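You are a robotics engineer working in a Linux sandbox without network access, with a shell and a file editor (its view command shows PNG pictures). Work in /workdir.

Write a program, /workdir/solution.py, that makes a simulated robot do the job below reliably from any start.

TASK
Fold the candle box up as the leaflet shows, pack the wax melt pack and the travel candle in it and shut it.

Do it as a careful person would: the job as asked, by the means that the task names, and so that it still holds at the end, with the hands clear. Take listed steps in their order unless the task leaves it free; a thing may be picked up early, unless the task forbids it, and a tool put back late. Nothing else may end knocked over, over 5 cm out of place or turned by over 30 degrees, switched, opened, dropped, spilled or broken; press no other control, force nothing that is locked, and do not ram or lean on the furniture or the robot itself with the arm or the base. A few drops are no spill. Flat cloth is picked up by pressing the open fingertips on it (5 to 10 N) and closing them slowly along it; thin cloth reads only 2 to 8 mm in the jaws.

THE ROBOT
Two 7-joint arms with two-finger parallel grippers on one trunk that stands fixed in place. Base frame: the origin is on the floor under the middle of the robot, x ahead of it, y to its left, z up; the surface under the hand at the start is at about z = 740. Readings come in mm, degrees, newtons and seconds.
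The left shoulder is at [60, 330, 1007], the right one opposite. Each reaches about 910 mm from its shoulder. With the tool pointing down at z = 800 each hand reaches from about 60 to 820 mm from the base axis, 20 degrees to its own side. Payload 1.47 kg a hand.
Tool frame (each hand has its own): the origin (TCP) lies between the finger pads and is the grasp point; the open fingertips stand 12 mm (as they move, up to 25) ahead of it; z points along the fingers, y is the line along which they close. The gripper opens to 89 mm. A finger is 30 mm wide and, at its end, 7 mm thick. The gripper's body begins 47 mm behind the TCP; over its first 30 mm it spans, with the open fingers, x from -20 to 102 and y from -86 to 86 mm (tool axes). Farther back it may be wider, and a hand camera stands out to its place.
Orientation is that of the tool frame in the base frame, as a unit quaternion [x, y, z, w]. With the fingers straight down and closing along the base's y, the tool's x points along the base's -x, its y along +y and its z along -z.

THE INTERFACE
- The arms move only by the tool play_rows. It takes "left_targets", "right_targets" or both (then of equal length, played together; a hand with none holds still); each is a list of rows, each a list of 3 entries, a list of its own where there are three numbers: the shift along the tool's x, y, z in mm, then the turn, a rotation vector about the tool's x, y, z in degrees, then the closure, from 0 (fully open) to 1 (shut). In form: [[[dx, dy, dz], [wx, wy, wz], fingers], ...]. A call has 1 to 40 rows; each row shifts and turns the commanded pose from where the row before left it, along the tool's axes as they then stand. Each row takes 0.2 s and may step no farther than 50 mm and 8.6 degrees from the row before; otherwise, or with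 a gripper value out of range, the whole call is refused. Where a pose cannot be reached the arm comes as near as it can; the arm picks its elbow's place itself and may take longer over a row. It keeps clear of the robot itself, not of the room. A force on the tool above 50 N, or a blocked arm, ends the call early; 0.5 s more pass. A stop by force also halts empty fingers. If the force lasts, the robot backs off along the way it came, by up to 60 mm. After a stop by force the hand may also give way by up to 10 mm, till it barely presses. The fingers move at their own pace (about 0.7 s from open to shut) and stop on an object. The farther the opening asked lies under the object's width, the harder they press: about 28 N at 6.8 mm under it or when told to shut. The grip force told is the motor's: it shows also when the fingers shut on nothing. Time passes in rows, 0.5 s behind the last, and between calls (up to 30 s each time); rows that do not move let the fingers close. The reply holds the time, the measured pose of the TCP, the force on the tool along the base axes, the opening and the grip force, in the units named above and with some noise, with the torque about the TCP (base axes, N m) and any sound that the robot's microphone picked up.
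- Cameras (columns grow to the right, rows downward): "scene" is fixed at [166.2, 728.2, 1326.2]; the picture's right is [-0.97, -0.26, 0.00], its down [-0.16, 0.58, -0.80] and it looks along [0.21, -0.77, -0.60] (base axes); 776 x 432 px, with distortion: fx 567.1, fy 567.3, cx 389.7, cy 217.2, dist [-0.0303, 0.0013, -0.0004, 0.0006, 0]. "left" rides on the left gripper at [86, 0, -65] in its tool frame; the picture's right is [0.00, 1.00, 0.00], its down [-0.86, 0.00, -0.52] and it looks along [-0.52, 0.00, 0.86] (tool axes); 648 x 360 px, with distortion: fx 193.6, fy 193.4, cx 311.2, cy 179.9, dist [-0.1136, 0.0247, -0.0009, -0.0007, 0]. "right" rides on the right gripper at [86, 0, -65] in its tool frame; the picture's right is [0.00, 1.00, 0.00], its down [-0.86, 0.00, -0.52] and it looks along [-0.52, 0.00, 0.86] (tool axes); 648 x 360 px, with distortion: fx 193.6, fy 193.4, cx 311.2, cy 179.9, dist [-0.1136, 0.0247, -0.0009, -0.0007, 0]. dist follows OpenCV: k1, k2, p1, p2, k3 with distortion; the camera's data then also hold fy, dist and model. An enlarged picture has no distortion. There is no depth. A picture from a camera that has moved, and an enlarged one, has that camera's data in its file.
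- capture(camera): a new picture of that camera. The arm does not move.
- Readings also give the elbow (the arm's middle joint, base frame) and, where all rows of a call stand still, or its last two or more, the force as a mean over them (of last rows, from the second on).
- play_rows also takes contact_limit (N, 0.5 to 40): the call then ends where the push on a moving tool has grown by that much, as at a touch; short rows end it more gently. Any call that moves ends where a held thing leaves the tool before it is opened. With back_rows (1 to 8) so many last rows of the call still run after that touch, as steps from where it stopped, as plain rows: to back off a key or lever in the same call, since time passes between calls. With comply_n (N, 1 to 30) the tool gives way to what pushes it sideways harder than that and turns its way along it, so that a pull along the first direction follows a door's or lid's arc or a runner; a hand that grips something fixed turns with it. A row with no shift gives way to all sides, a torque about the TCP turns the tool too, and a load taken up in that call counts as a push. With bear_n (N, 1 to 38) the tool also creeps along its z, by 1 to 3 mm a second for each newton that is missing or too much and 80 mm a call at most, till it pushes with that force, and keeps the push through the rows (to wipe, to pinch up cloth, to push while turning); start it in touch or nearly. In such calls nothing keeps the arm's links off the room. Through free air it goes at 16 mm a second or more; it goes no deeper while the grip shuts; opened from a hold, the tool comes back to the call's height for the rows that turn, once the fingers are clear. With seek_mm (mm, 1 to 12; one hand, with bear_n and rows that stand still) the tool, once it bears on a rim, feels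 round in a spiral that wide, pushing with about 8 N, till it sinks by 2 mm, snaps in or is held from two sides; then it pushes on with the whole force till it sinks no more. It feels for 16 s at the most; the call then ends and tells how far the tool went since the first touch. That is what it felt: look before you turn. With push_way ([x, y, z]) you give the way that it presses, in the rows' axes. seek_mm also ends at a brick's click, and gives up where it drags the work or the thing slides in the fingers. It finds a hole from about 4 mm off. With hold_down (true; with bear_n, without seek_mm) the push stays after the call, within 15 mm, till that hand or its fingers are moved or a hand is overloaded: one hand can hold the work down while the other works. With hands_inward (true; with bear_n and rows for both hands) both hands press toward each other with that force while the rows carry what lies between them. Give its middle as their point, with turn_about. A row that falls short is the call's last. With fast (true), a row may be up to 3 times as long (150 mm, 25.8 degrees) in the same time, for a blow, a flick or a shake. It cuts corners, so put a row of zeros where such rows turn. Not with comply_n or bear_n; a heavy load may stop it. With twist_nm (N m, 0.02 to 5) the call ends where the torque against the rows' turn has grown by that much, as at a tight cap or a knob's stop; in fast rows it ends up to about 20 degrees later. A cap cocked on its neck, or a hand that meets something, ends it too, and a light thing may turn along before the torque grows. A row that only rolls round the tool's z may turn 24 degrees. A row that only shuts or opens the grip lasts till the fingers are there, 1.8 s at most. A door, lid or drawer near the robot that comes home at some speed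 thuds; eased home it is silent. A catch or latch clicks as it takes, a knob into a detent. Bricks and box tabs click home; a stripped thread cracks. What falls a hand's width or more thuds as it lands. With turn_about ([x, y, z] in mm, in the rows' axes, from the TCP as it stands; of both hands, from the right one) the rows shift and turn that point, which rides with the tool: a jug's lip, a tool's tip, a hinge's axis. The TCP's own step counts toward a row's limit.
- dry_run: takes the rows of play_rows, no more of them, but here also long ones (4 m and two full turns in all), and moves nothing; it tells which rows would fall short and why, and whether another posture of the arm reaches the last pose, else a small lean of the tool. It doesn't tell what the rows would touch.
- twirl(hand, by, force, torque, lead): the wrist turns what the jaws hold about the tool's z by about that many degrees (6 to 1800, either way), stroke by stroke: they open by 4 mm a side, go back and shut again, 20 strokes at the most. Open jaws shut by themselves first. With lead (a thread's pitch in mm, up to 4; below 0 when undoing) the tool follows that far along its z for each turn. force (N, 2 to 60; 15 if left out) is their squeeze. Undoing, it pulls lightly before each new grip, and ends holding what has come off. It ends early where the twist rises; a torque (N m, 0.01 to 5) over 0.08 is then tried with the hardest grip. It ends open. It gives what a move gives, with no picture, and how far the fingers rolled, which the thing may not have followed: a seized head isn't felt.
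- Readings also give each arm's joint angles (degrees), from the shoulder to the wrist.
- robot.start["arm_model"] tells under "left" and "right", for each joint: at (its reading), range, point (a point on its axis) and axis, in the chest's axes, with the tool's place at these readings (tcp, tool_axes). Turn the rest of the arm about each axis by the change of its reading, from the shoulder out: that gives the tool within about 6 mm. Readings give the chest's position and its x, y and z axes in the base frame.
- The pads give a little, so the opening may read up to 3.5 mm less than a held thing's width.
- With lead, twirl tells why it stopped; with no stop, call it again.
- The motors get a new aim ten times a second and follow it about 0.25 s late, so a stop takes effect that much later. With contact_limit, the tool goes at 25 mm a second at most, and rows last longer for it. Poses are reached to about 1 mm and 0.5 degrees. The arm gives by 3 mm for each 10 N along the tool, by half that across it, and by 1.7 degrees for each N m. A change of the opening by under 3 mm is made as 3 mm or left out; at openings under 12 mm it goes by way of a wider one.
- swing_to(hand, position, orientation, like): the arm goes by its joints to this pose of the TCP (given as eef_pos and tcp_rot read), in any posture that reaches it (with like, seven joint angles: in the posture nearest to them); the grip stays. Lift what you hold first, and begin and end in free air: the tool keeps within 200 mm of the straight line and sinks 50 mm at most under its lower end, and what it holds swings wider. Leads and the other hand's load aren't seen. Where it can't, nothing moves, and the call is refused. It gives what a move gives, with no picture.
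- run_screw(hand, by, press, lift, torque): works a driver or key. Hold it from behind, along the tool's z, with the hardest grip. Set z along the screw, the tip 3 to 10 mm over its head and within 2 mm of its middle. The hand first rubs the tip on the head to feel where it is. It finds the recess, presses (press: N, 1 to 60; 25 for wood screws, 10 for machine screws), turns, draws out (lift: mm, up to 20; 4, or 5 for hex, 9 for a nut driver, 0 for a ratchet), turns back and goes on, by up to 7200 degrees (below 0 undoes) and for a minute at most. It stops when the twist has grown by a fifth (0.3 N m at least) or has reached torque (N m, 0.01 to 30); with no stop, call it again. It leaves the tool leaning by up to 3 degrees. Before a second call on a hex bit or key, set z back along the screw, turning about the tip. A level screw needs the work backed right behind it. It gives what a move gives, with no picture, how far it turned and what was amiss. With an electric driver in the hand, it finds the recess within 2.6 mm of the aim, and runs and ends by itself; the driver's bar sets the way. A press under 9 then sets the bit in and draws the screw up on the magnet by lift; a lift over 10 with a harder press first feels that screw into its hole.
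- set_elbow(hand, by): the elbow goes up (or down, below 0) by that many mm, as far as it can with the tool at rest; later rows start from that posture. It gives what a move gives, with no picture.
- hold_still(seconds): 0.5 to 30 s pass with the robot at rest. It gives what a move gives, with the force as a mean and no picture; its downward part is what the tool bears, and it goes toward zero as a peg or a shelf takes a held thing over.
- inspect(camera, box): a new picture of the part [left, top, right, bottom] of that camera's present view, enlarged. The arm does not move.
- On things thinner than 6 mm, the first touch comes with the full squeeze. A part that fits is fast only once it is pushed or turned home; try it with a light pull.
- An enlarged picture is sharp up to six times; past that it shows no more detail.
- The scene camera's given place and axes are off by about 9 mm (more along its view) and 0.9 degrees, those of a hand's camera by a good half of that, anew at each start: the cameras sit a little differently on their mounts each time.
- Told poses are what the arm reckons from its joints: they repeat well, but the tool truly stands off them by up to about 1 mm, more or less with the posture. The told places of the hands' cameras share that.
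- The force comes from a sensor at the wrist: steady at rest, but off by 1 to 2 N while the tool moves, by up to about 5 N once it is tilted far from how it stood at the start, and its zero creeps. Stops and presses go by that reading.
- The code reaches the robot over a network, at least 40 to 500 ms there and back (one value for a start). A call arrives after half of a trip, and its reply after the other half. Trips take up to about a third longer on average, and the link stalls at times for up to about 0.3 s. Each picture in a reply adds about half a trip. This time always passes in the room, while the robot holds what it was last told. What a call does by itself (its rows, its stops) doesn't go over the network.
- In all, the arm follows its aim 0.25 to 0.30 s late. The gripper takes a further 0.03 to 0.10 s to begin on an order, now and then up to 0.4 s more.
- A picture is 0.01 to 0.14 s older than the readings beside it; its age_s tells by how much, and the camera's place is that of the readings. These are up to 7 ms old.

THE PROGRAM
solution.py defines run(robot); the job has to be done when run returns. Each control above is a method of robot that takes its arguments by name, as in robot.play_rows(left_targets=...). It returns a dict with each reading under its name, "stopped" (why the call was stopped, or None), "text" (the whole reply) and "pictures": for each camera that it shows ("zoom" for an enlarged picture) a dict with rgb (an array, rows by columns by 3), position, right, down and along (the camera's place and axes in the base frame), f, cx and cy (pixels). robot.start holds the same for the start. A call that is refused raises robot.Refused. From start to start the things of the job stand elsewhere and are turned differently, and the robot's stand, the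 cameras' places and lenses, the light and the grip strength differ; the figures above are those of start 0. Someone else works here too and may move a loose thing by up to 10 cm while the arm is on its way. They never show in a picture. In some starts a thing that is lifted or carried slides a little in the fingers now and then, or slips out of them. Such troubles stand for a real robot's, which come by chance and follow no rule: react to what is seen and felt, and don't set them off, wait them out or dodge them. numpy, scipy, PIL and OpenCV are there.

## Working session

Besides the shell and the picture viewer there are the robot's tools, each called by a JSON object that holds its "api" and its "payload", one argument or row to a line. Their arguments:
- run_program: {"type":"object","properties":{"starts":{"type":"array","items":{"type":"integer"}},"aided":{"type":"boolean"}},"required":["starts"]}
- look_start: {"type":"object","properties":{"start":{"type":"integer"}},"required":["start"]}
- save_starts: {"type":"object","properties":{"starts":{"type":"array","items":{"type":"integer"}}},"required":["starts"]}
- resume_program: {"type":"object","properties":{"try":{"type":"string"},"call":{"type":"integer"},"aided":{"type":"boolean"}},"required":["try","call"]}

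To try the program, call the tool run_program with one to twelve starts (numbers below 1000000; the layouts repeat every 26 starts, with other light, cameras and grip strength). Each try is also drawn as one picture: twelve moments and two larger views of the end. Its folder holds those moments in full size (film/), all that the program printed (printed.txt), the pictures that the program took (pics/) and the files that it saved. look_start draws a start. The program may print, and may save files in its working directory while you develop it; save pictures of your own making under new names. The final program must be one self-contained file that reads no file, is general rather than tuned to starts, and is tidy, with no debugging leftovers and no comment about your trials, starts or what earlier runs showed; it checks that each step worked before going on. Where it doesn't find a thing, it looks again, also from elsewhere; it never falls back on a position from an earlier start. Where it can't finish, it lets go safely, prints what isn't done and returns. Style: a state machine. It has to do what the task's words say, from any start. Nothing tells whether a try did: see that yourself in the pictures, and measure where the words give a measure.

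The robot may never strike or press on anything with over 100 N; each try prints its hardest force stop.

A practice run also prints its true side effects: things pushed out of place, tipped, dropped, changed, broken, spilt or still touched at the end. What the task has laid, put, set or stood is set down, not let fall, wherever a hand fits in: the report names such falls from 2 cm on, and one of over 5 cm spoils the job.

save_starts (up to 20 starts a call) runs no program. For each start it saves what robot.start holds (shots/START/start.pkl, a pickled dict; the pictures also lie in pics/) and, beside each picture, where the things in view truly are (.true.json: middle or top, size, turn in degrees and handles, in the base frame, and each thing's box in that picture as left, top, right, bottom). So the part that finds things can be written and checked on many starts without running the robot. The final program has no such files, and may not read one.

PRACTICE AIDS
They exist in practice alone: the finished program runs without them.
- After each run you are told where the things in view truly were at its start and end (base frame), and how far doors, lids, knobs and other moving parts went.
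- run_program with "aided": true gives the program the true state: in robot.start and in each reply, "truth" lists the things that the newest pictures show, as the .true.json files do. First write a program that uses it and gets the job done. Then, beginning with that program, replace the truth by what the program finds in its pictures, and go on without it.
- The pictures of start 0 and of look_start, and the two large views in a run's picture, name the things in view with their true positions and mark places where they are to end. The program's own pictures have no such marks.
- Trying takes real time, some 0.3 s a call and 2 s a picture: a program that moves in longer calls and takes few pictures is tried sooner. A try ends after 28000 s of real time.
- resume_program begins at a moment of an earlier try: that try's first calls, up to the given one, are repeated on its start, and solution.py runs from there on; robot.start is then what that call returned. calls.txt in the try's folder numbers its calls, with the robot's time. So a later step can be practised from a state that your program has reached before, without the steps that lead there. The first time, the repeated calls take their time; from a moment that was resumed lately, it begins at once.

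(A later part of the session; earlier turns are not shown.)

```bash
cd /workdir; sed -n 1,480p src/p3_job.py
```

```text
# ---------------------------------------------------------------------------- the workbench

class Bench(Body):
    """The hands at the box: keeps track of it and turns box-frame places into waypoints."""

    def __init__(self, robot):
        super().__init__(robot)
        self.cameras = {}
        self.box = dict.fromkeys([*HINGES, "rise", "pitch"], 0.0)
        self.front, self.rear = self.hands
        self.places, self.packed, self.lid_pressed = {}, [], False
        self.edge = self.cloths = self.region = self.snag = None
        self.turned = 0

    def to_base(self, point):
        return vec(self.box["x"], self.box["y"], TABLE) + box_axes(self.box) @ point

    def to_box(self, point):
        return box_axes(self.box).T @ (point - self.to_base((0, 0, 0)))

    def along(self, *direction):
        return box_axes(self.box) @ direction

    def way(self, point, axes, width, offset=None):
        """The waypoint that has a point of the tool (else its tip's middle) at a point of the box."""
        offset = (0, 0, tip_depth(width)) if offset is None else offset
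        return Way(self.to_base(point - axes @ offset),
                   box_axes(self.box) @ axes * (1, self.box["mirror"], 1), closure(width))

    def pad_way(self, point, axes, width, side, x=0.0):
        """Likewise for the tip of the pad that lies toward one side."""
        return self.way(point, axes, width, (x, np.sign(axes[:, 1] @ side) * width / 2, tip_depth(width)))

    def pivoted(self, way, point, axis, angle):
        """A waypoint turned about a line of the box frame."""
        axes, centre = box_axes(self.box), self.to_base(point)
        spin = axes @ turn(axis, angle) @ axes.T
        return Way(centre + spin @ (way.position - centre), spin @ way.axes, way.closure)

    def tip(self, hand, x=0.0):
        return self.to_box(hand.position + hand.axes @ (x, 0, tip_depth(hand.width)))

    def push(self, hand):
        """The force that the hand exerts, in the box frame."""
        return -box_axes(self.box).T @ hand.force

    def view(self, hand, picture):
        if hand not in self.cameras:
            self.cameras[hand] = Camera(picture)
        return View(self.cameras[hand], picture, self.left.solids() + self.right.solids())

    def look(self, *hands):
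        return [self.view(hand, self.call("capture", camera=hand.name)["pictures"][hand.name])
                for hand in hands or self.hands]

    def step_back(self):
        """Lifts the hands that are in free air, for another view."""
        for hand in self.hands:
            if hand.position[2] > TABLE + 85:
                with suppress(Failed):
                    self.move(hand, hand.shifted(50 * UP))

    def locate(self, *forms, **loose):
        """Measures the box's place and the hinges named, which may be off by the degrees given.

        Of the forms given, it takes the one that matches best.
        """
        guesses = [{**self.box, **form} for form in forms] or [self.box]
        folded = [key for key in HINGES if any(guess[key] > 3 for guess in guesses)]
        spread = {"x": 12, "y": 12, "yaw": 6, "pitch": 0.3, "rise": 0.5, **dict.fromkeys(folded, 2.5), **loose}
        steps = {"x": 32, "y": 32, "yaw": 12, **{key: off for key, off in loose.items() if off > 5}}

        def best_fit(**place):
            fits = [(fit_box(views, start, spread), guess) for guess in ({**each, **place} for each in guesses)
                    for start in (guess, match_box(views, guess, steps))]
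            return max(fits, key=lambda pair: np.divide(*pair[0].agreement.sum(axis=0) + (0, 30)))
        for _ in range(3):
            views = self.look()
            fit, guess = best_fit()
            if loose and np.hypot(fit.box["x"] - guess["x"], fit.box["y"] - guess["y"]) > 10:
                fit, guess = best_fit(**{key: fit.box[key] for key in ("x", "y", "yaw")})
            matched, telling = fit.agreement.sum(axis=0)
            if matched > 0.6 * telling and max(fit.doubt[key] for key in ("x", "y", "yaw")) < 1:
                self.box = {**guess, **{key: fit.box[key] for key in ("x", "y", "yaw", *loose)}}
                return
            self.step_back()
        raise Failed("the box was not to be made out")

    def end_of(self, hand):
        """The sign of Y on the side from which a hand comes."""
        return -1 if hand is self.front else 1

    def side_hands(self, place):
        """The hands for the near and the far side of a box at this place, so that the arms do not cross."""
        beyond = place["y"] - 200 * box_axes({**self.box, **place})[1, 0]
        return self.hands[::-1] if beyond > 0 else self.hands

    def unpacked(self):
        return [item for item in (WAX, CANDLE) if item.name not in self.packed]

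    def item_corners(self):
        """The corners of the items that were seen on the table."""
        return [corner for item in self.unpacked() if item.name in self.places
                for corner in placed(item.shape, self.places[item.name])]

    def clear_stretch(self):
        """A y at which a finger has room beside the far edge."""
        things = [self.to_box(corner)[:2] for corner in self.item_corners()]

        def room(y):
            return min([40] + [np.linalg.norm(thing - (-122, y)) for thing in things]) - abs(y - 5) / 20
        return max(range(-40, 46, 5), key=room)

    def work_place(self, best, nearest_edge, half_width):
        """Where to work on the box: between the cloths, at the best x that edge and items allow."""
        mirror = self.box["mirror"]
        nearest_item = min((x for x, _, _ in self.item_corners()), default=np.inf)
        least, most = np.add(self.cloths, (325, -225) if mirror > 0 else (222, -302))
        return {"x": max(self.edge + nearest_edge, min(best, nearest_item - half_width - 10)),
                "y": min(max(0, least), most), "yaw": 90.0 + 90 * mirror}

    def hold(self, hand, point, axes, force, height=2 * HALF):
        """Keeps a point pressed down with the shut fingers, and looks whether it is the right one."""
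        self.move(hand, *(self.way((*point, height + z), axes, 0) for z in (55, 20, 9, 4)))
        self.bear(hand, force, -UP, stay=True)
        self.require(self.push(hand)[2] < -force / 2, "the holding hand found nothing to press on")
        self.locate()
        self.require(np.linalg.norm(self.tip(hand)[:2] - point) < 12, "the box has moved")

    def stand_on(self, hand, force, sideways):
        """Keeps a hand pressed down, its arm eased till it pushes sideways only as much as given."""
        self.bear(hand, force, -UP, stay=True)
        for _ in range(4):
            excess = self.push(hand)[:2] - sideways
            if np.linalg.norm(excess) < 1.5:
                break
            self.bear(hand, force, -UP, 1.0, stay=True, shift=self.along(*-excess / 1.2, 0))

    def pinch(self, hand, way, thickness=2 * HALF):
        """Shuts the fingers and makes sure of what is between them."""
        self.move(hand, way._replace(closure=1.0))
        self.check_pinch(hand, thickness)

    def check_pinch(self, hand, thickness=2 * HALF):
        self.require(thickness - 1.5 < hand.width < thickness + 2,
                     f"the {hand.name} hand's fingers are {hand.width:.1f} mm apart, not {thickness:.1f}")

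    def feel(self, hand, way_at, depth, direction, force, stiffness):
        """Goes deeper or back along a line till the hand pushes with about this force."""
        idle = self.push(hand) @ direction
        for _ in range(6):
            self.move(hand, *[way_at(depth)] * 2, step=4)
            missing = force - (self.push(hand) @ direction - idle)
            if abs(missing) < 1.2:
                return depth
            depth += np.clip(missing / stiffness, -4, 4)
        raise Failed("the finger did not find its touch")

    def let_go(self):
        """Sets down what is held, opens the fingers and takes both hands away, upward."""
        for hand in self.hands:
            hand.aim_where_it_is()
            try:
                if hand.width > 40 and closure(hand.width) < hand.aim.closure - 0.02:
                    self.move(hand, hand.shifted(-70 * UP), contact_limit=3, step=4)
                if hand.position[2] < TABLE + 200:
                    width = min(hand.width + 12, OPEN) if hand.width > 1 else 0
                    self.move(hand, *[hand.shifted(width=width)] * 3)
                    self.move(hand, hand.shifted(-45 * hand.axes[:, 2]), step=12)
                self.rise(180, hand)
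            except Failed as trouble:
                print(f"The {hand.name} hand could not draw back fully: {trouble}.")


def lid_frame(back, lid=0.0):
    """The lid's hinge, the direction along the lid and its inner face's normal."""
    angle = back + lid
    return (vec(0, FLOOR_Y + WALL * cosd(back), HALF + WALL * sind(back)),
            vec(0, cosd(angle), sind(angle)), vec(0, -sind(angle), cosd(angle)))


def lid_point(back, lid, x, along, inward):
    hinge, direction, normal = lid_frame(back, lid)
    return hinge + x * X + along * direction + inward * normal


# ---------------------------------------------------------------------------- the job

class Job(Bench):
    """The states: each is a method that returns the name of the next one."""

    TRIES = 4
    AFTER_TROUBLE = {"free_blank": "check_snag", "fold_front_wall": "check_front_wall", "tuck_wings": "check_lid",
                     "raise_lid": "check_lid", "tuck_flap": "check_lid", "press_lid": "check_lid"}

    def run(self, state="survey"):
        tries = Counter()
        while state != "done":
            tries[state] += 1
            if tries[state] > self.TRIES * (3 if state.startswith(("check", "make")) else 1):
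                print(f"Not done: {state.replace('_', ' ')} and the steps after it.")
                return
            try:
                if state != "survey":
                    self.rehearse(state)
                state = getattr(self, state)()
            except Failed as trouble:
                print(f"{state}: {trouble}.")
                self.let_go()
                state = self.AFTER_TROUBLE.get(state, state)
        print("The box is folded, packed and shut.")

    def rehearse(self, state):
        """Learns a state's waypoints. At the near side the hand is turned round if that is much easier."""
        self.turned = 0
        self.script = Rehearsal(self).plan(state)
        if state.endswith("near_side"):
            self.turned = 180
            script = Rehearsal(self).plan(state)
            if self.effort(script) + 15 < self.effort(self.script):
                self.script = script
            else:
                self.turned = 0

    # -- finding things

    def survey(self):
        """Finds the blank and the items, and from the blank's views how the cameras sit."""
        pictures = self.readings.get("pictures") or {}
        at_start = all(hand.name in pictures for hand in self.hands)
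        sights = [[self.view(hand, pictures[hand.name]) for hand in self.hands] if at_start else self.look()]
        for swivel in (175, 270, 175, 90, 175, 270):
            match, x, y, _ = find_blank(sights[-1])
            self.spread_hands(*((x, y) if match > 0.4 else (440, 60)), swivel)
            sights = sights[-2:] + [self.look()]
            if len(sights) == 3 and swivel == 270 and self.calibrate(sum(sights, [])):
                break
        else:
            raise Failed("the blank was not found")
        views = sum(sights, [])
        mirror = self.box["mirror"] = 1 if cosd(self.box["yaw"]) < 0 else -1
        self.front, self.rear = self.hands[::mirror]
        self.edge, right, left = work_area(views, self.box)
        self.cloths, self.snag = (right, left), find_snag(views, self.box)
        self.right.chain.side_room = 506 - (left + right) / 2
        x, y = PLAN[..., 0], PLAN[..., 1]
        self.region = (x > self.edge) & (x < self.edge + 400) & (y > right - 80) & (y < left + 100)
        for item in (WAX, CANDLE):
            place = find_item(item, views, self.region)
            if place:
                self.places[item.name] = place
        return "crease_near_side"

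    def spread_hands(self, x, y, swivel):
        """Poses both hands over a spot, their cameras turned so far from the robot by way of inboard."""
        ahead, apart, height = {90: (0, 190, 260), 175: (45, 165, 220), 270: (0, 120, 160)}[swivel]
        self.approach({hand: Way(vec(max(x, 420) + ahead, min(y, 90) + side * apart, TABLE + height),
                                 tool(180 + side * swivel), 0.0)
                       for hand, side in zip(self.hands, (1, -1))})

    def calibrate(self, views):
        """Fits the blank and both cameras' mounts to views of it; tells whether they all agree."""
        cameras = list(self.cameras.values())
        for camera in cameras:
            camera.error[:] = 0
        match, x, y, yaw = find_blank(views)
        guess = {**self.box, "x": x, "y": y, "yaw": yaw, "mirror": 1}
        fit = fit_box(views, guess, {"x": 20, "y": 20, "yaw": 6}, cameras, (14, 12, 9, 6, 4, 3, 3))
        self.box = fit.box
        return match > 0.3 and len(fit.agreement) > 4 and all(a > 0.6 * b for a, b in fit.agreement)

    # -- leaflet, step 2: the sides

    def crease_near_side(self):
        """Holds the near side flat and lifts the rest, so that the side then stands off the table."""
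        holder, hand = self.side_hands(self.box)
        y, end = self.clear_stretch(), self.end_of(hand)
        holding, axes = tool(90 * end + self.turned, 12, -45 * end), tool(90 * end, 4, 180)
        self.approach({holder: self.way((88, y, 110), holding, 0), hand: self.way((-85, y, 110), axes, 70)})
        self.locate(near=8)
        self.hold(holder, (88, y), holding, 25)
        self.box.update(rise=max(self.box["near"], 0), near=0.0)
        for _ in range(3):
            self.lift_far_edge(hand, axes, y)
            self.box["rise"] = 12.0
            self.locate(rise=8)
            if self.box["rise"] > 7:
                self.rise(100, holder)
                self.box.update(near=self.box["rise"], rise=0.0)
                return "fold_near_side"
        self.box.update(near=self.box["rise"], rise=0.0)
        raise Failed("the blank's far edge slid off the finger")

    def lift_far_edge(self, hand, axes, y):
        """Presses a pad against the far edge and takes it along, upward, by friction."""
        length = 2 * FLOOR_X + SIDE

        def at(radius, height, angle=0.0):
            point = (FLOOR_X - radius * cosd(angle), y, height + radius * sind(angle))
            return self.pad_way(point, axes, 70, -X)
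        low = max(self.box["rise"] - 1.0, 0) if self.box["rise"] > 2 else 0
        self.move(hand, *(at(length + 8, z, low) for z in (45, 15, 6, 6)))
        height = 0 if low else -self.feel(hand, lambda depth: at(length + 8, -depth), -1, -UP, 2.5, 3.3)
        radius = length - self.feel(hand, lambda depth: at(length - depth, height, low), 4, X, 7.5, 1.3)
        self.move(hand, *(at(radius, height, angle) for angle in np.linspace(low, 36, 12)))
        self.wait(1.5)
        self.move(hand, *(at(radius, height, angle) for angle in (32, 28, 24, 20)),
                  at(length + 18, height, 20), self.way((-90, y, 135), axes, 70))

    def fold_near_side(self):
        hand, holder = self.side_hands(self.box)
        self.fold_side("near", 1, hand, holder, 30 * self.end_of(hand))
        return "crease_far_side" if self.snag is None else "free_blank"

    def near_wall(self, end, height, width):
        """A hand astride the near wall, its camera toward one end."""
        lean = 90 - self.box["near"] - 2
        point = vec(FLOOR_X, -10 * end, HALF) + height * vec(sind(lean), 0, cosd(lean))
        return self.way(point, tool(90 * end, lean, 0), width)

    def free_blank(self):
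        """Pinches the cloth in which the blank's end is caught, and draws the blank out of it."""
        left, right = self.hands
        end = self.end_of(left)
        wall, caught = partial(self.near_wall, -end), self.to_box(self.snag)

        def over_cloth(height, width):
            return self.way(caught + height * UP, tool(90 * end, 12, 90 * end), width)

        def slide_blank(way, **options):
            before = right.position
            reply = self.move(right, way, **options)
            self.box["x"], self.box["y"] = (self.to_base((0, 0, 0)) + right.position - before)[:2]
            return reply["stopped"]
        self.approach({left: over_cloth(120, 60), right: wall(100, 30)})
        self.locate()
        caught = self.to_box(self.snag)
        self.move(left, over_cloth(45, 60))
        self.move(left, over_cloth(5, 60), contact_limit=6, step=4)
        height = self.tip(left)[2]
        self.move(left, *(over_cloth(height - sink, width) for sink, width in enumerate(np.linspace(48, 0, 4))))
        self.move(left, over_cloth(height + 10, 0), step=2)
        self.require(left.width > 1, "the cloth is not in the fingers")
        self.locate()
        self.move(right, *(wall(z, 30) for z in (100, 70, 45, 30, 14)))
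        self.pinch(right, right.aim)
        grip, line = right.aim, self.along(*unit(caught - (FLOOR_X, 0, 0)))
        held = slide_blank(right.shifted(self.snag - 115 * line - self.to_base(caught)), contact_limit=11, step=5)
        self.check_pinch(right)
        if held:
            slide_blank(grip, step=10)
        self.play({left: [left.shifted(width=50)] * 2, right: [right.shifted(width=30)] * 2})
        self.rise(130, left, right)
        self.require(not held, "the cloth did not come off the blank")
        return "crease_far_side"

    def check_snag(self):
        """Looks anew where a cloth lies on the blank."""
        views = []
        for swivel in (175, 270):
            self.spread_hands(self.box["x"], self.box["y"], swivel)
            views += self.look()
        self.locate(near=8)
        self.snag = find_snag(views, self.box) if views else None
        return "crease_far_side" if self.snag is None else "free_blank"

    def crease_far_side(self):
        """Slides the blank by its near wall into free room, then lifts it off the held far side."""
        goal = self.work_place(400, 90, 112)
        hand, holder = self.side_hands(goal)
        end = self.end_of(holder)
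        holding, spot, wall = tool(90 * end, 30, 180), (-86, 25 * end), partial(self.near_wall, end)
        outward = holder.chain.outward
        self.approach({hand: wall(100, 30),
                       holder: Way(self.to_base(155 * UP) + (90, 150 * outward, 0), tool(90 * outward, 10), 1.0)})
        self.locate()
        self.move(hand, *(wall(height, 30) for height in (70, 45, 30, 17)))
        self.pinch(hand, hand.aim)
        self.box.update(goal)
        self.play({hand: divide(hand.aim, wall(17, 0), 16),
                   holder: divide(holder.aim, self.way((-85, 60 * end, 110), tool(90 * end, 25, 180), 0), 16)})
        self.check_pinch(hand)
        self.locate()
        self.hold(holder, spot, holding, 22)
        grip = hand.aim

        def lifted(*angles):
            return [self.pivoted(grip, (-FLOOR_X, 0, HALF), -Y, angle) for angle in angles]
        self.move(hand, *lifted(*range(4, 39, 2)))
        self.wait(2)
        self.check_pinch(hand)
        self.move(hand, *lifted(*range(34, 13, -4)))
        self.move(holder, self.way((-85, 40 * end, 100), holding, 0))
        self.rise(100, holder)
        self.move(hand, *lifted(10, 6, 3, 0), *[grip._replace(closure=closure(30))] * 2, wall(100, 30))
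        self.box["far"] = 15.0
        return "fold_far_side"

    def fold_far_side(self):
        holder, hand = self.side_hands(self.work_place(400, 90, 112))
        self.fold_side("far", -1, hand, holder, self.clear_stretch())
        return "fold_front_ears"

    def fold_side(self, name, side, hand, holder, y):
        """Runs a slanted pad under the side's edge and folds it well past upright, as it springs back."""
        outward, slant, width, bite = side * X, 30, 22, 11
        end = self.end_of(hand)
        axes = tool(self.turned - 90 * side * end, slant, 90 - 90 * side)
        holding = tool(-90 * side * end, 15, 90 + 90 * side)
        ramp = -axes[:, 2]
        lowest = 1 + PAD_THICKNESS * sind(slant)

        def beside(height):
            return self.pad_way((side * (FLOOR_X + SIDE + 7), y, height), axes, width, outward)

        def under(angle):
            across = cosd(angle) * outward + sind(angle) * UP
            edge = (vec(side * FLOOR_X, y, HALF) + SIDE * across
                    + HALF * (sind(angle) * outward - cosd(angle) * UP))
            if angle < 90 - slant:
                return self.pad_way(edge - ramp * min(bite, (edge[2] - lowest) / cosd(slant)), axes, width, outward)
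            return self.pad_way(edge - bite * across, axes, width, outward)
        spot = (-side * 32, y - end * 10)
        self.approach({hand: beside(100), holder: self.way((*spot, 100), holding, 0)})
        self.locate(**{name: 8})
        self.hold(holder, spot, holding, 30)
        self.move(hand, beside(55), beside(20), beside(10), beside(lowest))
        self.move(hand, *map(under, np.linspace(12, 133, 28)), step=5)
        self.wait(9)
        self.move(hand, *map(under, np.linspace(133, 62, 10)))
        self.move(hand, hand.shifted(self.along(*25 * ramp)))
        self.rise(110, hand, holder)
        self.box[name] = 77.0
        self.locate(**{name: 12})
        self.require(self.box[name] > 65, f"the {name} side stands at only {self.box[name]:.0f} degrees")

    # -- leaflet, step 3: the ears

    def fold_front_ears(self):
        self.fold_ears("front", -1, self.front, self.rear)
        return "fold_back_ears"

    def fold_back_ears(self):
        self.fold_ears("back", 1, self.rear, self.front)
        return "fold_front_wall"

    def fold_ears(self, name, end, hand, holder):
        """Pinches each ear from above and turns it about its hinge."""
        holding, spot = tool(-90 * end, 10, -90 * end), (0, -end * 128)

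        def ear(side, angle, width, height=20, out=0):
            across = cosd(angle) * end * Y - sind(angle) * side * X
            point = vec(side * (FLOOR_X + out), end * EAR_Y, height) + 32 * across
            return self.way(point, frame(-UP, side * across), width)
        self.approach({holder: self.way((*spot, 110), holding, 0), hand: ear(1, 0, 30, 110)})
        self.locate()
        self.hold(holder, spot, holding, 18)
        for wall, side in (("near", 1), ("far", -1)):
            if self.box[f"{wall} {name} ear"] > 45:
                continue
            self.move(hand, *(ear(side, 0, 30, height, 6) for height in (90, 55, 40, 28, 20)))
            self.pinch(hand, ear(side, 0, 0))
            self.move(hand, *(ear(side, angle, 0) for angle in np.linspace(0, 142, 20)[1:]))
            self.wait(5)
            self.check_pinch(hand)
            self.box[f"{wall} {name} ear"] = 83.0
            self.move(hand, *(ear(side, angle, 0) for angle in np.linspace(142, 80, 9)[1:]),
                      *[ear(side, 80, 24)] * 3, ear(side, 80, 24, 90))
        self.rise(110, holder)

    # -- leaflet, steps 4 and 5: the front wall, rolled in over the ears

    def fold_front_wall(self):
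        """Raises the front flap with a finger, rolls it over the ears and presses its tabs home."""
        front, rear = self.front, self.rear
        gripping, x = tool(90, 18, 90), -33

        def wall(lift, width, out=0):
```

```bash
cd /workdir; sed -n 480,948p src/p3_job.py
```

```text
        def wall(lift, width, out=0):
            return self.way((FLOOR_X + out, 12, 9.6 + lift), gripping, width)

        def finger(x, y, z, lean, side, back=0.0):
            return self.way((x, y, z), tool(180, lean, -90), 0, (0, side, tip_depth(0) - back))

        def heading(angle):
            return vec(-cosd(angle), sind(angle))

        def raising(angle, shift):
            point = (vec(shift - FLOOR_Y, HALF) + 87.3 * heading(angle) + HALF * heading(angle - 90)
                     - 15 * heading(max(angle, 60)))
            return finger(np.interp(angle, (45, 85), (20, x)), *point, np.interp(angle, (60, 90), (30, 15)), 13, 8.5)

        def rolling(angle, radius, *tool_point):
            point = (vec(-63, 40.3) + WALL_TOP * heading(min(angle, 140)) + radius * heading(angle)
                     + HALF * heading(angle - 90))
            return finger(x, *point, *tool_point)
        self.approach({front: finger(20, -170, 90, 30, 6.5), rear: wall(100, 30, 5)})
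        self.locate()
        self.move(rear, wall(100, 30, 5), wall(45, 30, 5), wall(28, 30, 5), wall(14, 30, 4), wall(0, 30, 4))
        self.pinch(rear, wall(0, 0))
        self.box["near"] = 88.0
        self.locate()
        grip = rear.aim

        def lifted(height):
            return grip._replace(position=grip.position + height * UP)
        if self.box["front"] < 30:
            self.move(rear, lifted(58), step=15)
            self.check_pinch(rear)
            self.move(front, finger(20, -170, 30, 30, 6.5))
            self.move(front, raising(22, -28), raising(22, -7), step=8)
            self.play({rear: [lifted(height) for height in (40, 20, 0)],
                       front: [raising(22, shift) for shift in (-6, -3, 1)]}, step=8)
        self.move(rear, lifted(-7))
        if self.box["inner"] < 40:
            self.move(front, *(raising(angle, 1) for angle in np.linspace(22, 90, 18)))
            self.move(front, *(rolling(angle, 27, np.interp(angle, (110, 170), (15, 0)), 6.5)
                               for angle in range(110, 181, 10)), step=3)
        else:
            self.move(front, finger(x, -66, 90, 0, -6.5), finger(x, -66, 60, 0, -6.5))
            self.move(front, finger(x, -66, 38, 0, -6.5), finger(x, -38, 38, 0, -6.5), step=2.5)
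        self.move(front, rolling(184, 22, 0, -6.5),
                  *(rolling(angle, radius, 0, -6.5) for angle, radius in ((195, 24), (210, 27), (225, 31), (233, 35))),
                  step=2.5)
        self.move(front, *(rolling(angle, radius, 0, -13, 8.5)
                           for angle, radius in ((245, 25), (258, 25), (270, 25), (282, 26))), step=2)
        self.move(front, *[finger(x, -50, 4.5, 0, 0)] * 3, step=3)
        self.bear(front, 12, self.along(0, -1, 0), 4.0)
        self.stand_on(front, 32, (0, -4))
        self.move(rear, *[rear.shifted(width=26)] * 3, rear.shifted(75 * UP, 26))
        self.box.update(WALL_LOCKED, top=60, inner=118)
        self.box["x"], self.box["y"] = self.to_base((0, self.tip(front)[1] + 44, 0))[:2]
        self.press_tabs_home()
        self.move(front, front.shifted(self.along(0, 12, 18)), step=4)
        self.rise(130, front, rear)
        return "check_front_wall"

    def press_tabs_home(self):
        """Presses the wall's top till the tabs click; a twist of the finger inside brings them nearer the slots."""
        front, rear = self.front, self.rear

        def at(height, x=50, y=FRONT_MIDDLE - 3):
            return self.way((x, y, height), tool(130, 30, 40), 0)
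        self.approach({rear: at(110, 65, -30)})
        self.locate()
        self.move(rear, at(85), at(65))
        for twist in (0, 13, -26):
            if twist:
                twisted = front.aim._replace(axes=turn(UP, twist * self.box["mirror"]) @ front.aim.axes)
                self.move(front, *divide(front.aim, twisted, 8), bear_n=32, push_way=[0, 0, 1], hold_down=True)
            self.move(rear, at(52))
            for force in (20, 32, 38):
                clicked = "click" in self.bear(rear, force, -UP)["text"]
                if clicked or self.tip(rear)[2] < 38:
                    break
            self.move(rear, rear.shifted(25 * UP), step=12)
            if clicked:
                break
        self.move(rear, rear.shifted(25 * UP))

    def check_front_wall(self):
        """Looks whether the front wall stays up by itself."""
        self.approach({self.rear: self.way((0, 130, 170), tool(90), OPEN),
                       self.front: self.way((20, -100, 130), tool(180), OPEN)})
        self.locate(WALL_LOCKED, WALL_CURLED, WALL_RAISED, WALL_FLAT, front=5)
        return "crease_lid" if self.box["front"] > 80 else "fold_front_wall"

    # -- leaflet, steps 6 and 7: the back wall, the wings and the flap

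    def crease_lid(self):
        """Tips the box forward by its front wall, so that the other hand can pinch the lid's parts."""
        front, rear = self.front, self.rear
        foot, rest = (0, -65, 0), 50

        def tipped(way, tilt):
            return self.pivoted(way, foot, X, tilt)

        def wall(width, tilt=0, lift=0):
            return tipped(self.way((20, FRONT_MIDDLE, 16 + lift), tool(180), width), tilt)

        def wing(side, width, tilt, back, fold=0, away=0, lead=0):
            hinge, along, normal = lid_frame(back)
            across = cosd(fold) * side * X + sind(fold) * normal
            slant = 10 if side < 0 else 2
            shaft = cosd(slant) * along + sind(slant) * across
            point = hinge + side * LID_X * X + 80 * along + 22 * across + away * shaft + lead * (normal + along / 3)
            return tipped(self.way(point, frame(-shaft, -side * across), width), tilt)

        def flap(width, tilt, back, fold=0, away=0):
            hinge, along, normal = lid_frame(back)
            shaft = cosd(fold) * along + sind(fold) * normal
            return tipped(self.way(hinge + LID * along + (8 + away) * shaft, frame(-shaft, -X), width), tilt)

        def together(*stations):
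            moments = np.vstack([np.linspace(a, b, 7)[1:] for a, b in zip(stations, stations[1:])])
            self.play({front: [wall(0, tilt) for tilt in moments[:, 0]],
                       rear: [wing(-1, 0, tilt, back, fold, 0, lead) for tilt, back, fold, lead in moments]})

        def take(way_at):
            """Pinches a panel, coming from beyond its edge; way_at takes the opening and the distance."""
            self.move(rear, way_at(60, 10), step=20)
            self.move(rear, *[way_at(0, 0)] * 3)
            self.check_pinch(rear)
        self.approach({rear: self.way((0, 260, 240), tool(90), 60)})
        self.approach({front: wall(34, 0, 110)})
        self.locate(**{key: 12 for key in ("back", "near wing", "far wing", "flap") if self.box[key] > 3})
        self.move(front, *(wall(34, 0, lift) for lift in (60, 36, 24, 12, 0)))
        self.pinch(front, front.aim, 9.4)
        self.box.update(self.work_place(440, 130, 95))
        back, fold = self.box["back"], self.box["far wing"]
        tilt = 45 - back / 2
        self.move(front, *divide(front.aim, wall(0), 6), *(wall(0, angle) for angle in np.linspace(0, tilt, 10)))
        self.check_pinch(front, 9.4)
        self.approach({rear: wing(-1, 60, tilt, back, fold, 90)})
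        take(lambda width, away: wing(-1, width, tilt, back, fold, away))
        self.box["back"] = 46.0
        together((tilt, back, fold, 0), (25, max(back, 20), fold, 5), (5, 55, fold, 7), (5, 92, fold, 7))
        self.wait(5)
        together((5, 92, fold, 7), (20, rest, fold, 0))
        for side, name in ((-1, "far wing"), (1, "near wing")):
            fold = self.box[name]
            if side > 0:
                self.approach({rear: wing(side, 60, 20, rest, fold, 90)})
                take(lambda width, away: wing(1, width, 20, rest, fold, away))
            self.box[name] = 51.0
            self.move(rear, *(wing(side, 0, 20, rest, angle) for angle in np.linspace(fold, 96, 15)[1:]))
            self.check_pinch(rear)
            self.move(rear, *(wing(side, 0, 20, rest, angle) for angle in np.linspace(96, 51, 8)[1:]),
                      *[wing(side, 30, 20, rest, 51)] * 3, wing(side, 30, 20, rest, 51, 90))
        fold = self.box["flap"]
        self.move(rear, flap(60, 20, rest, fold, 55))
        take(lambda width, away: flap(width, 20, rest, fold, away))
        tilts = np.linspace(20, 0, 6)[1:]
        self.play({front: [wall(0, tilt) for tilt in tilts],
                   rear: [flap(0, tilt, rest, max(fold, 20 - tilt)) for tilt in tilts]})
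        self.move(front, *[wall(34)] * 3, wall(34, 0, 60), self.way((20, -220, 150), tool(180), 34))
        self.box["flap"] = 54.0
        self.move(rear, *(flap(0, 0, *pair) for pair in np.linspace((rest, max(fold, 20)), (22, 100), 14)))
        self.wait(2)
        self.check_pinch(rear)
        self.move(rear, *(flap(0, 0, *pair) for pair in np.linspace((22, 100), (rest, 54), 9)),
                  *[flap(40, 0, rest, 54)] * 3, flap(40, 0, rest, 54, 70))
        self.rise(260, rear)
        self.locate(back=10, lid=8)
        self.require(self.box["back"] > 30, "the back wall's fold did not take")
        return "make_room" if self.in_the_way() else self.packing_step()

    # -- packing

    def packing_step(self):
        return ("pack_wax", "pack_candle", "tuck_wings")[len(self.packed)]

    def grasp_of(self, item):
        """Where in the box frame an item was last seen, and where the camera of the hand that takes it points."""
        place = self.places[item.name]
        across = self.box["mirror"] * (place["yaw"] - self.box["yaw"]) + 90
        camera = item.camera + (across - item.camera + 90) % 180 - 90 if item is WAX else item.camera
        return self.to_box(vec(place["x"], place["y"], TABLE))[:2], camera

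    def free_place(self):
        """The nearest place at which the box leaves room to take the next item, or else to shut it."""
        if not self.unpacked():
            return self.work_place(min(480, self.edge + 255), 130, 0)
        item, (right, left) = self.unpacked()[0], self.cloths
        if item.name not in self.places or np.abs(self.grasp_of(item)[0]).max() < FLOOR_X + 20:
            return self.box
        spot, camera = self.grasp_of(item)
        gripper = np.array([gripper_balls(*self.way((*spot, z), tool(camera), 80)[:2]) for z in (8, 35, 60)])
        card = np.vstack([point for solid in box_solids(self.box) for point in np.linspace(solid[1:], solid[:-1], 4)])
        shifts = [vec(x, y, 0) for x, y in product((0, -20, -40), range(-80, 81, 20)) if x == y == 0 or (
            self.box["x"] + x > self.edge + 90 and right + 180 < self.box["y"] + y < left - 150)]
        x, y, _ = min(shifts, key=lambda shift: np.linalg.norm(shift) / 100 + crowding(
            gripper, np.c_[card + shift, np.full(len(card), 5)]))
        return {"x": self.box["x"] + x, "y": self.box["y"] + y}

    def in_the_way(self):
        place = self.free_place()
        return np.hypot(place["x"] - self.box["x"], place["y"] - self.box["y"]) > 19

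    def aside(self, hand):
        """Where a hand waits, out of the other's way and with the box in view."""
        return self.way((0, -220, 180) if hand is self.front else (0, 260, 220), tool(180), OPEN)

    def make_room(self):
        """Slides the box by its front wall."""
        front = self.front

        def wall(width, height):
            return self.way((34, FRONT_MIDDLE, height), tool(180), width)
        self.approach({self.rear: self.aside(self.rear)})
        self.approach({front: wall(28, 125)})
        self.locate()
        self.move(front, *(wall(28, height) for height in (76, 52, 40, 28, 20)))
        self.pinch(front, front.aim, 9.4)
        self.box.update(self.free_place())
        self.move(front, wall(0, 20), step=10)
        self.move(front, *[wall(28, 20)] * 3, wall(28, 110))
        return self.packing_step()

    def pack_wax(self):
        return self.pack(WAX)

    def pack_candle(self):
        return self.pack(CANDLE)

    def seek(self, item, *hands):
        """Looks for an item near where it was; if need be all over, from higher up and with both cameras."""
        last = self.places.get(item.name)
        near = last is None or np.hypot(PLAN[..., 0] - last["x"], PLAN[..., 1] - last["y"]) < 140
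        for region in (self.region & near, self.region, self.region):
            place = find_item(item, self.look(*hands), region)
            if place:
                self.places[item.name] = place
                return
            self.step_back()
            hands = self.hands
        raise Failed(f"the {item.name} was not found")

    def pack(self, item):
        """Carries an item, low over the table and round the raised lid, to its slot."""
        firm, slack, low, carry = item.width - 4, item.width + 6, 8, 56

        def at(spot, height, camera, width):
            return self.way((*spot, height), tool(camera), width, (0, 0, tip_depth(item.width)))

        def check_hold(trouble):
            self.require(abs(hand.width - item.width) < 2.5, f"the {item.name} {trouble}")
        if item.name not in self.places:
            self.seek(item)
        spot, camera = self.grasp_of(item)
        hand = self.rear if spot[1] > 0 else self.front
        self.approach({self.other(hand): self.aside(self.other(hand))})
        self.approach({hand: at(spot, 185, camera, 80)})
        self.locate()
        for height in (90, 45, 42):
            self.seek(item, hand)
            if self.in_the_way():
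                self.rise(185, hand)
                return "make_room"
            before, (spot, camera) = spot, self.grasp_of(item)
            self.require(height == 90 or np.linalg.norm(spot - before) < 15, f"the {item.name} has moved")
            outside = np.abs(spot).max() > FLOOR_X
            wide = 80 if outside else item.width + 12
            self.move(hand, at(spot, height, camera, wide))
        self.move(hand, at(spot, low, camera, wide), contact_limit=8, step=5)
        self.require(self.tip(hand)[2] < 20, f"a finger landed on the {item.name}")
        self.move(hand, *[at(spot, low, camera, firm)] * 4)
        self.move(hand, at(spot, carry, camera, firm), step=13)
        check_hold("is not in the fingers")
        start = hand.aim
        self.locate()
        route = [at(item.slot, carry, item.camera, firm)]
        if spot[1] > 50:
            route[:0] = [at((min(spot[0], -165), spot[1]), carry, camera, firm),
                         *(at(point, carry, item.camera, firm) for point in ((-155, 50), (-110, item.slot[1])))]
        self.move(hand, *route)
        check_hold("slipped out")
        self.move(hand, at(item.slot, low - 2, item.camera, firm), contact_limit=3, step=4)
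        if self.tip(hand)[2] > 22:
            self.move(hand, *route[::-1], start)
            self.require(False, f"the {item.name} did not reach the box's floor")
        self.move(hand, *[hand.shifted(width=slack)] * 3)
        self.move(hand, at(item.slot, 70, item.camera, slack), step=20)
        self.move(hand, at(item.slot, 120, item.camera, OPEN))
        self.check_packed(item, hand)
        self.rise(200, hand)
        self.packed.append(item.name)
        return "make_room" if self.in_the_way() else self.packing_step()

    def check_packed(self, item, hand):
        place = find_item(item, self.look(hand), self.region, TABLE + 2 * HALF)
        self.require(place, f"the {item.name} is not to be seen in the box")
        self.places[item.name] = place
        reach = np.abs([self.to_box(corner) for corner in placed(item.shape, place)]).max(axis=0)
        self.require(reach[0] < FLOOR_X + 4 and reach[1] < FLOOR_Y + 4, f"the {item.name} is not in the box")

    # -- leaflet, step 8: shutting

    def on_lid(self, back, lid, squeeze, lean, gap=-1.0, along=86):
        """The rear hand with one finger on the lid's back and the other beside the far wing."""
        point = lid_point(back, lid, 15 + squeeze, along, -HALF - gap)
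        return self.pad_way(point, turn(X, -lean) @ tool(90, 15, 180), 80, X, -PAD_HALF_WIDTH)

    def tuck_wings(self):
        """Swings the lid over and holds both wings in while they enter between the sides."""
        front, rear = self.front, self.rear
        holding = turn(X, 35) @ tool(180)

        def at_wing(opening, x, inward=18, along=76):
            return self.way(lid_point(90, 90 - opening, x, along, inward), turn(X, 15) @ tool(180, 25, 0), 0,
                            (PAD_HALF_WIDTH, 0, tip_depth(0)))

        def behind(y, z):
            way = self.on_lid(self.box["back"], self.box["lid"], -19, 50, 25, 92)
            return way._replace(position=way.position + self.along(0, y, z))
        self.approach({rear: self.way((0, 270, 230), tool(90), 80)})
        self.approach({front: self.way((45, -58, 130), holding, 0), rear: behind(70, 90)})
        self.locate(back=8, lid=8)
        self.hold(front, (45, -57), holding, 10, 46)
        sprung, upright, over = (self.box["back"], self.box["lid"], 50), (92, self.box["lid"], 44), (92, 40, 44)
        self.move(rear, behind(70, 20), behind(0, 0))
        self.move(rear, self.on_lid(*sprung[:2], -19, 50, 0, 92), step=8)
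        self.move(rear, *(self.on_lid(back, lid, -19, lean, 0, 92)
                          for back, lid, lean in (*np.linspace(sprung, upright, 14), *np.linspace(upright, over, 7))))
        self.wait(6)
        self.move(rear, self.on_lid(92, 38, -19, 44), step=2)
        self.move(front, self.way((60, -80, 65), holding, 0), self.way((125, -80, 80), holding, 0))
        self.rise(90, front)
        self.move(front, at_wing(52, 100), at_wing(52, 94), at_wing(52, 83))
        self.play({rear: [self.on_lid(92, 38, squeeze, 44) for squeeze in (-12, -6, 0, 0)],
                   front: [at_wing(52, 62.5 - squeeze) for squeeze in (-12, -6, 0, 0)]}, step=3)
        openings = np.linspace(46, 26, 9)
        self.play({rear: [self.on_lid(91, 89 - opening, 0, min(44, opening + 2)) for opening in openings],
                   front: [at_wing(opening, 62.5) for opening in openings]}, step=4)
        self.play({rear: [self.on_lid(91, 63, -15, 28)], front: [at_wing(26, 80)]}, step=4)
        self.move(front, at_wing(26, 92), at_wing(26, 92, -70, 130))
        self.move(rear, self.on_lid(91, 63, -18, 28), *[self.on_lid(91, 69, -18, 22)] * 3, step=4)
        self.wait(6)
        self.move(rear, rear.shifted(self.along(-6, 4, 12)), step=3)
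        self.move(rear, rear.shifted(self.along(-10, 30, 50)))
        return "check_lid"

    def check_lid(self):
        """Looks along the front wall and from behind how far the box is shut, and names the step that is due."""
        self.approach({self.front: self.way((35, -58, 130), tool(180), OPEN),
                       self.rear: self.way((-70, 130, 190), tool(135), OPEN)})
        self.locate(SPRUNG_OPEN, WINGS_IN, FLAP_OUTSIDE, FLAP_IN, back=8, lid=8, flap=5)
        swing = self.box["back"] + self.box["lid"]
        if self.box["near wing"] < 80:
            return "make_room" if self.in_the_way() else "tuck_wings"
        if swing < 163:
            return "tuck_flap"
        if self.flap_hangs_out():
            return "raise_lid"
        return "done" if self.lid_pressed and 173 < swing < 203 else "press_lid"

    def flap_hangs_out(self):
        """Looks from above whether there is card just before the front wall."""
        view, = self.look(self.front)
        strip = np.array([[self.to_base((x, -71, 40)) for x in range(-35, 36, 5)]])
        return view.sample(view.card, strip).mean() > 0.5

    def at_back(self, y, z=36):
        """The rear hand with a fingertip's edge behind the box."""
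        return self.way((0, y, z), tool(90, 30, 90), 0, FINGER_EDGE)

    def raise_lid(self):
        """Lifts the lid by its flap, so that the flap can swing over the front wall."""
        front, rear = self.front, self.rear

        def under_flap(y, z):
            return self.way((0, y, z), tool(180, 40, -90), 0, (0, PAD_THICKNESS, tip_depth(0)))
        self.approach({front: under_flap(-110, 120), rear: self.at_back(120, 130)})
        self.locate()
        self.play({rear: [self.at_back(110, 110), self.at_back(85)],
                   front: [under_flap(-105, 90), under_flap(-95, 24)]})
        self.play({rear: [self.at_back(65)], front: [under_flap(-68, 24)]}, step=5)
        self.move(front, under_flap(-68, 49), step=3)
        self.play({rear: [self.at_back(85)], front: [under_flap(-95, 49)]}, step=8)
        self.rise(130, front, rear)
        return "check_lid"

    def tuck_flap(self):
        """Folds the flap in with a fingertip on its face, which then takes it down behind the front wall."""
        front, rear = self.front, self.rear
        _, ahead, level = lid_point(self.box["back"], self.box["lid"], 0, LID, 0)

        def at_flap(y, z):
            return self.way((0, y, z), tool(-90, 5, 90), 0, FINGER_EDGE)
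        self.approach({front: at_flap(-100, 150), rear: self.at_back(120, 130)})
        self.locate()
        self.play({rear: [self.at_back(110, 110), self.at_back(85)],
                   front: [at_flap(-100, 130), at_flap(-88, level - 9)]})
        self.move(rear, self.at_back(61), step=4)
        self.move(front, at_flap(ahead - 22, level - 9), step=5)
        self.play({front: [at_flap(ahead + y, level - z) for y, z in ((-14, 12), (-8, 14), (-2, 15), (-2, 15))],
                   rear: [self.at_back(y) for y in (59, 55, 50, 50)]}, step=2)
        self.bear(rear, 11, self.along(0, -1, 0), 1.6, stay=True)
        self.move(front, at_flap(ahead - 2, 60), step=1.5)
        self.require(self.push(front)[2] > -12, "the flap has landed on the front wall")
        self.move(front, *[at_flap(ahead - 2, 42)] * 2, step=1.5)
        flap, back = (self.tip(hand, FINGER_EDGE[0])[1] for hand in (front, rear))
        self.play({front: [at_flap(flap - 4, 44), at_flap(flap - 14, 48)],
                   rear: [self.at_back(back + 12), self.at_back(back + 25)]}, step=4)
        self.rise(130, front, rear)
        self.box["x"], self.box["y"] = self.to_base((0, back - 65, 0))[:2]
        return "check_lid"

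    def press_lid(self):
        """Presses the front wall's top flat, then the lid till it lies level with the walls."""
        def at(y, height):
            return self.way((0, y, height), tool(-90), 0)
        self.approach({self.front: at(-33, 100)})
        self.locate()
        self.move(self.front, at(-70, 65), at(-70, 50))
        self.bear(self.front, 30, -UP, stay=True)
        self.wait(6)
        self.rise(90, self.front)
        self.move(self.front, at(-33, 90), at(-33, 65))
        self.move(self.front, at(-33, 39.5), step=3)
        self.wait(8)
        self.move(self.front, at(-33, 50), step=3)
        self.rise(140, self.front)
        self.lid_pressed = True
        return "check_lid"


class Rehearsal(Job):
    """Goes through a state without the robot, to learn the waypoints that follow each approach."""

    def __init__(self, job):
        vars(self).update(copy.deepcopy(vars(job), {id(job.robot): None, id(job.cameras): None}))

    def plan(self, state):
        self.script = []
        getattr(self, state)()
        return self.script

    def play(self, paths, approaching=(), **options):
        for ways in zip(*paths.values()):
            for hand, way in zip(paths, ways):
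                hand.aim = way
                self.readings[hand.name + "_eef_pos"] = way.position
                self.readings[hand.name + "_tcp_rot"] = Rotation.from_matrix(way.axes).as_quat()
            self.script.append(Moment({hand.name: hand.aim for hand in self.hands}, approaching))
        return {"text": "", "stopped": "contact_limit" in options}

    def approach(self, hovers):
        self.play({hand: [hover] for hand, hover in hovers.items()}, [hand.name for hand in hovers])

    def feel(self, hand, way_at, depth, *_):
        return depth

    def seek(self, item, *hands):
        self.places.setdefault(item.name, {"x": self.edge + 320, "y": self.box["y"], "z": TABLE, "yaw": 0.0})

    def tip(self, hand, x=0.0):
        return self.to_box(hand.aim.position + hand.aim.axes @ (x, 0, tip_depth(0)))

    def skip(self, *_, **__):
        return []

    wait = require = look = locate = check_packed = flap_hangs_out = skip


def run(robot):
    Job(robot).run()
```

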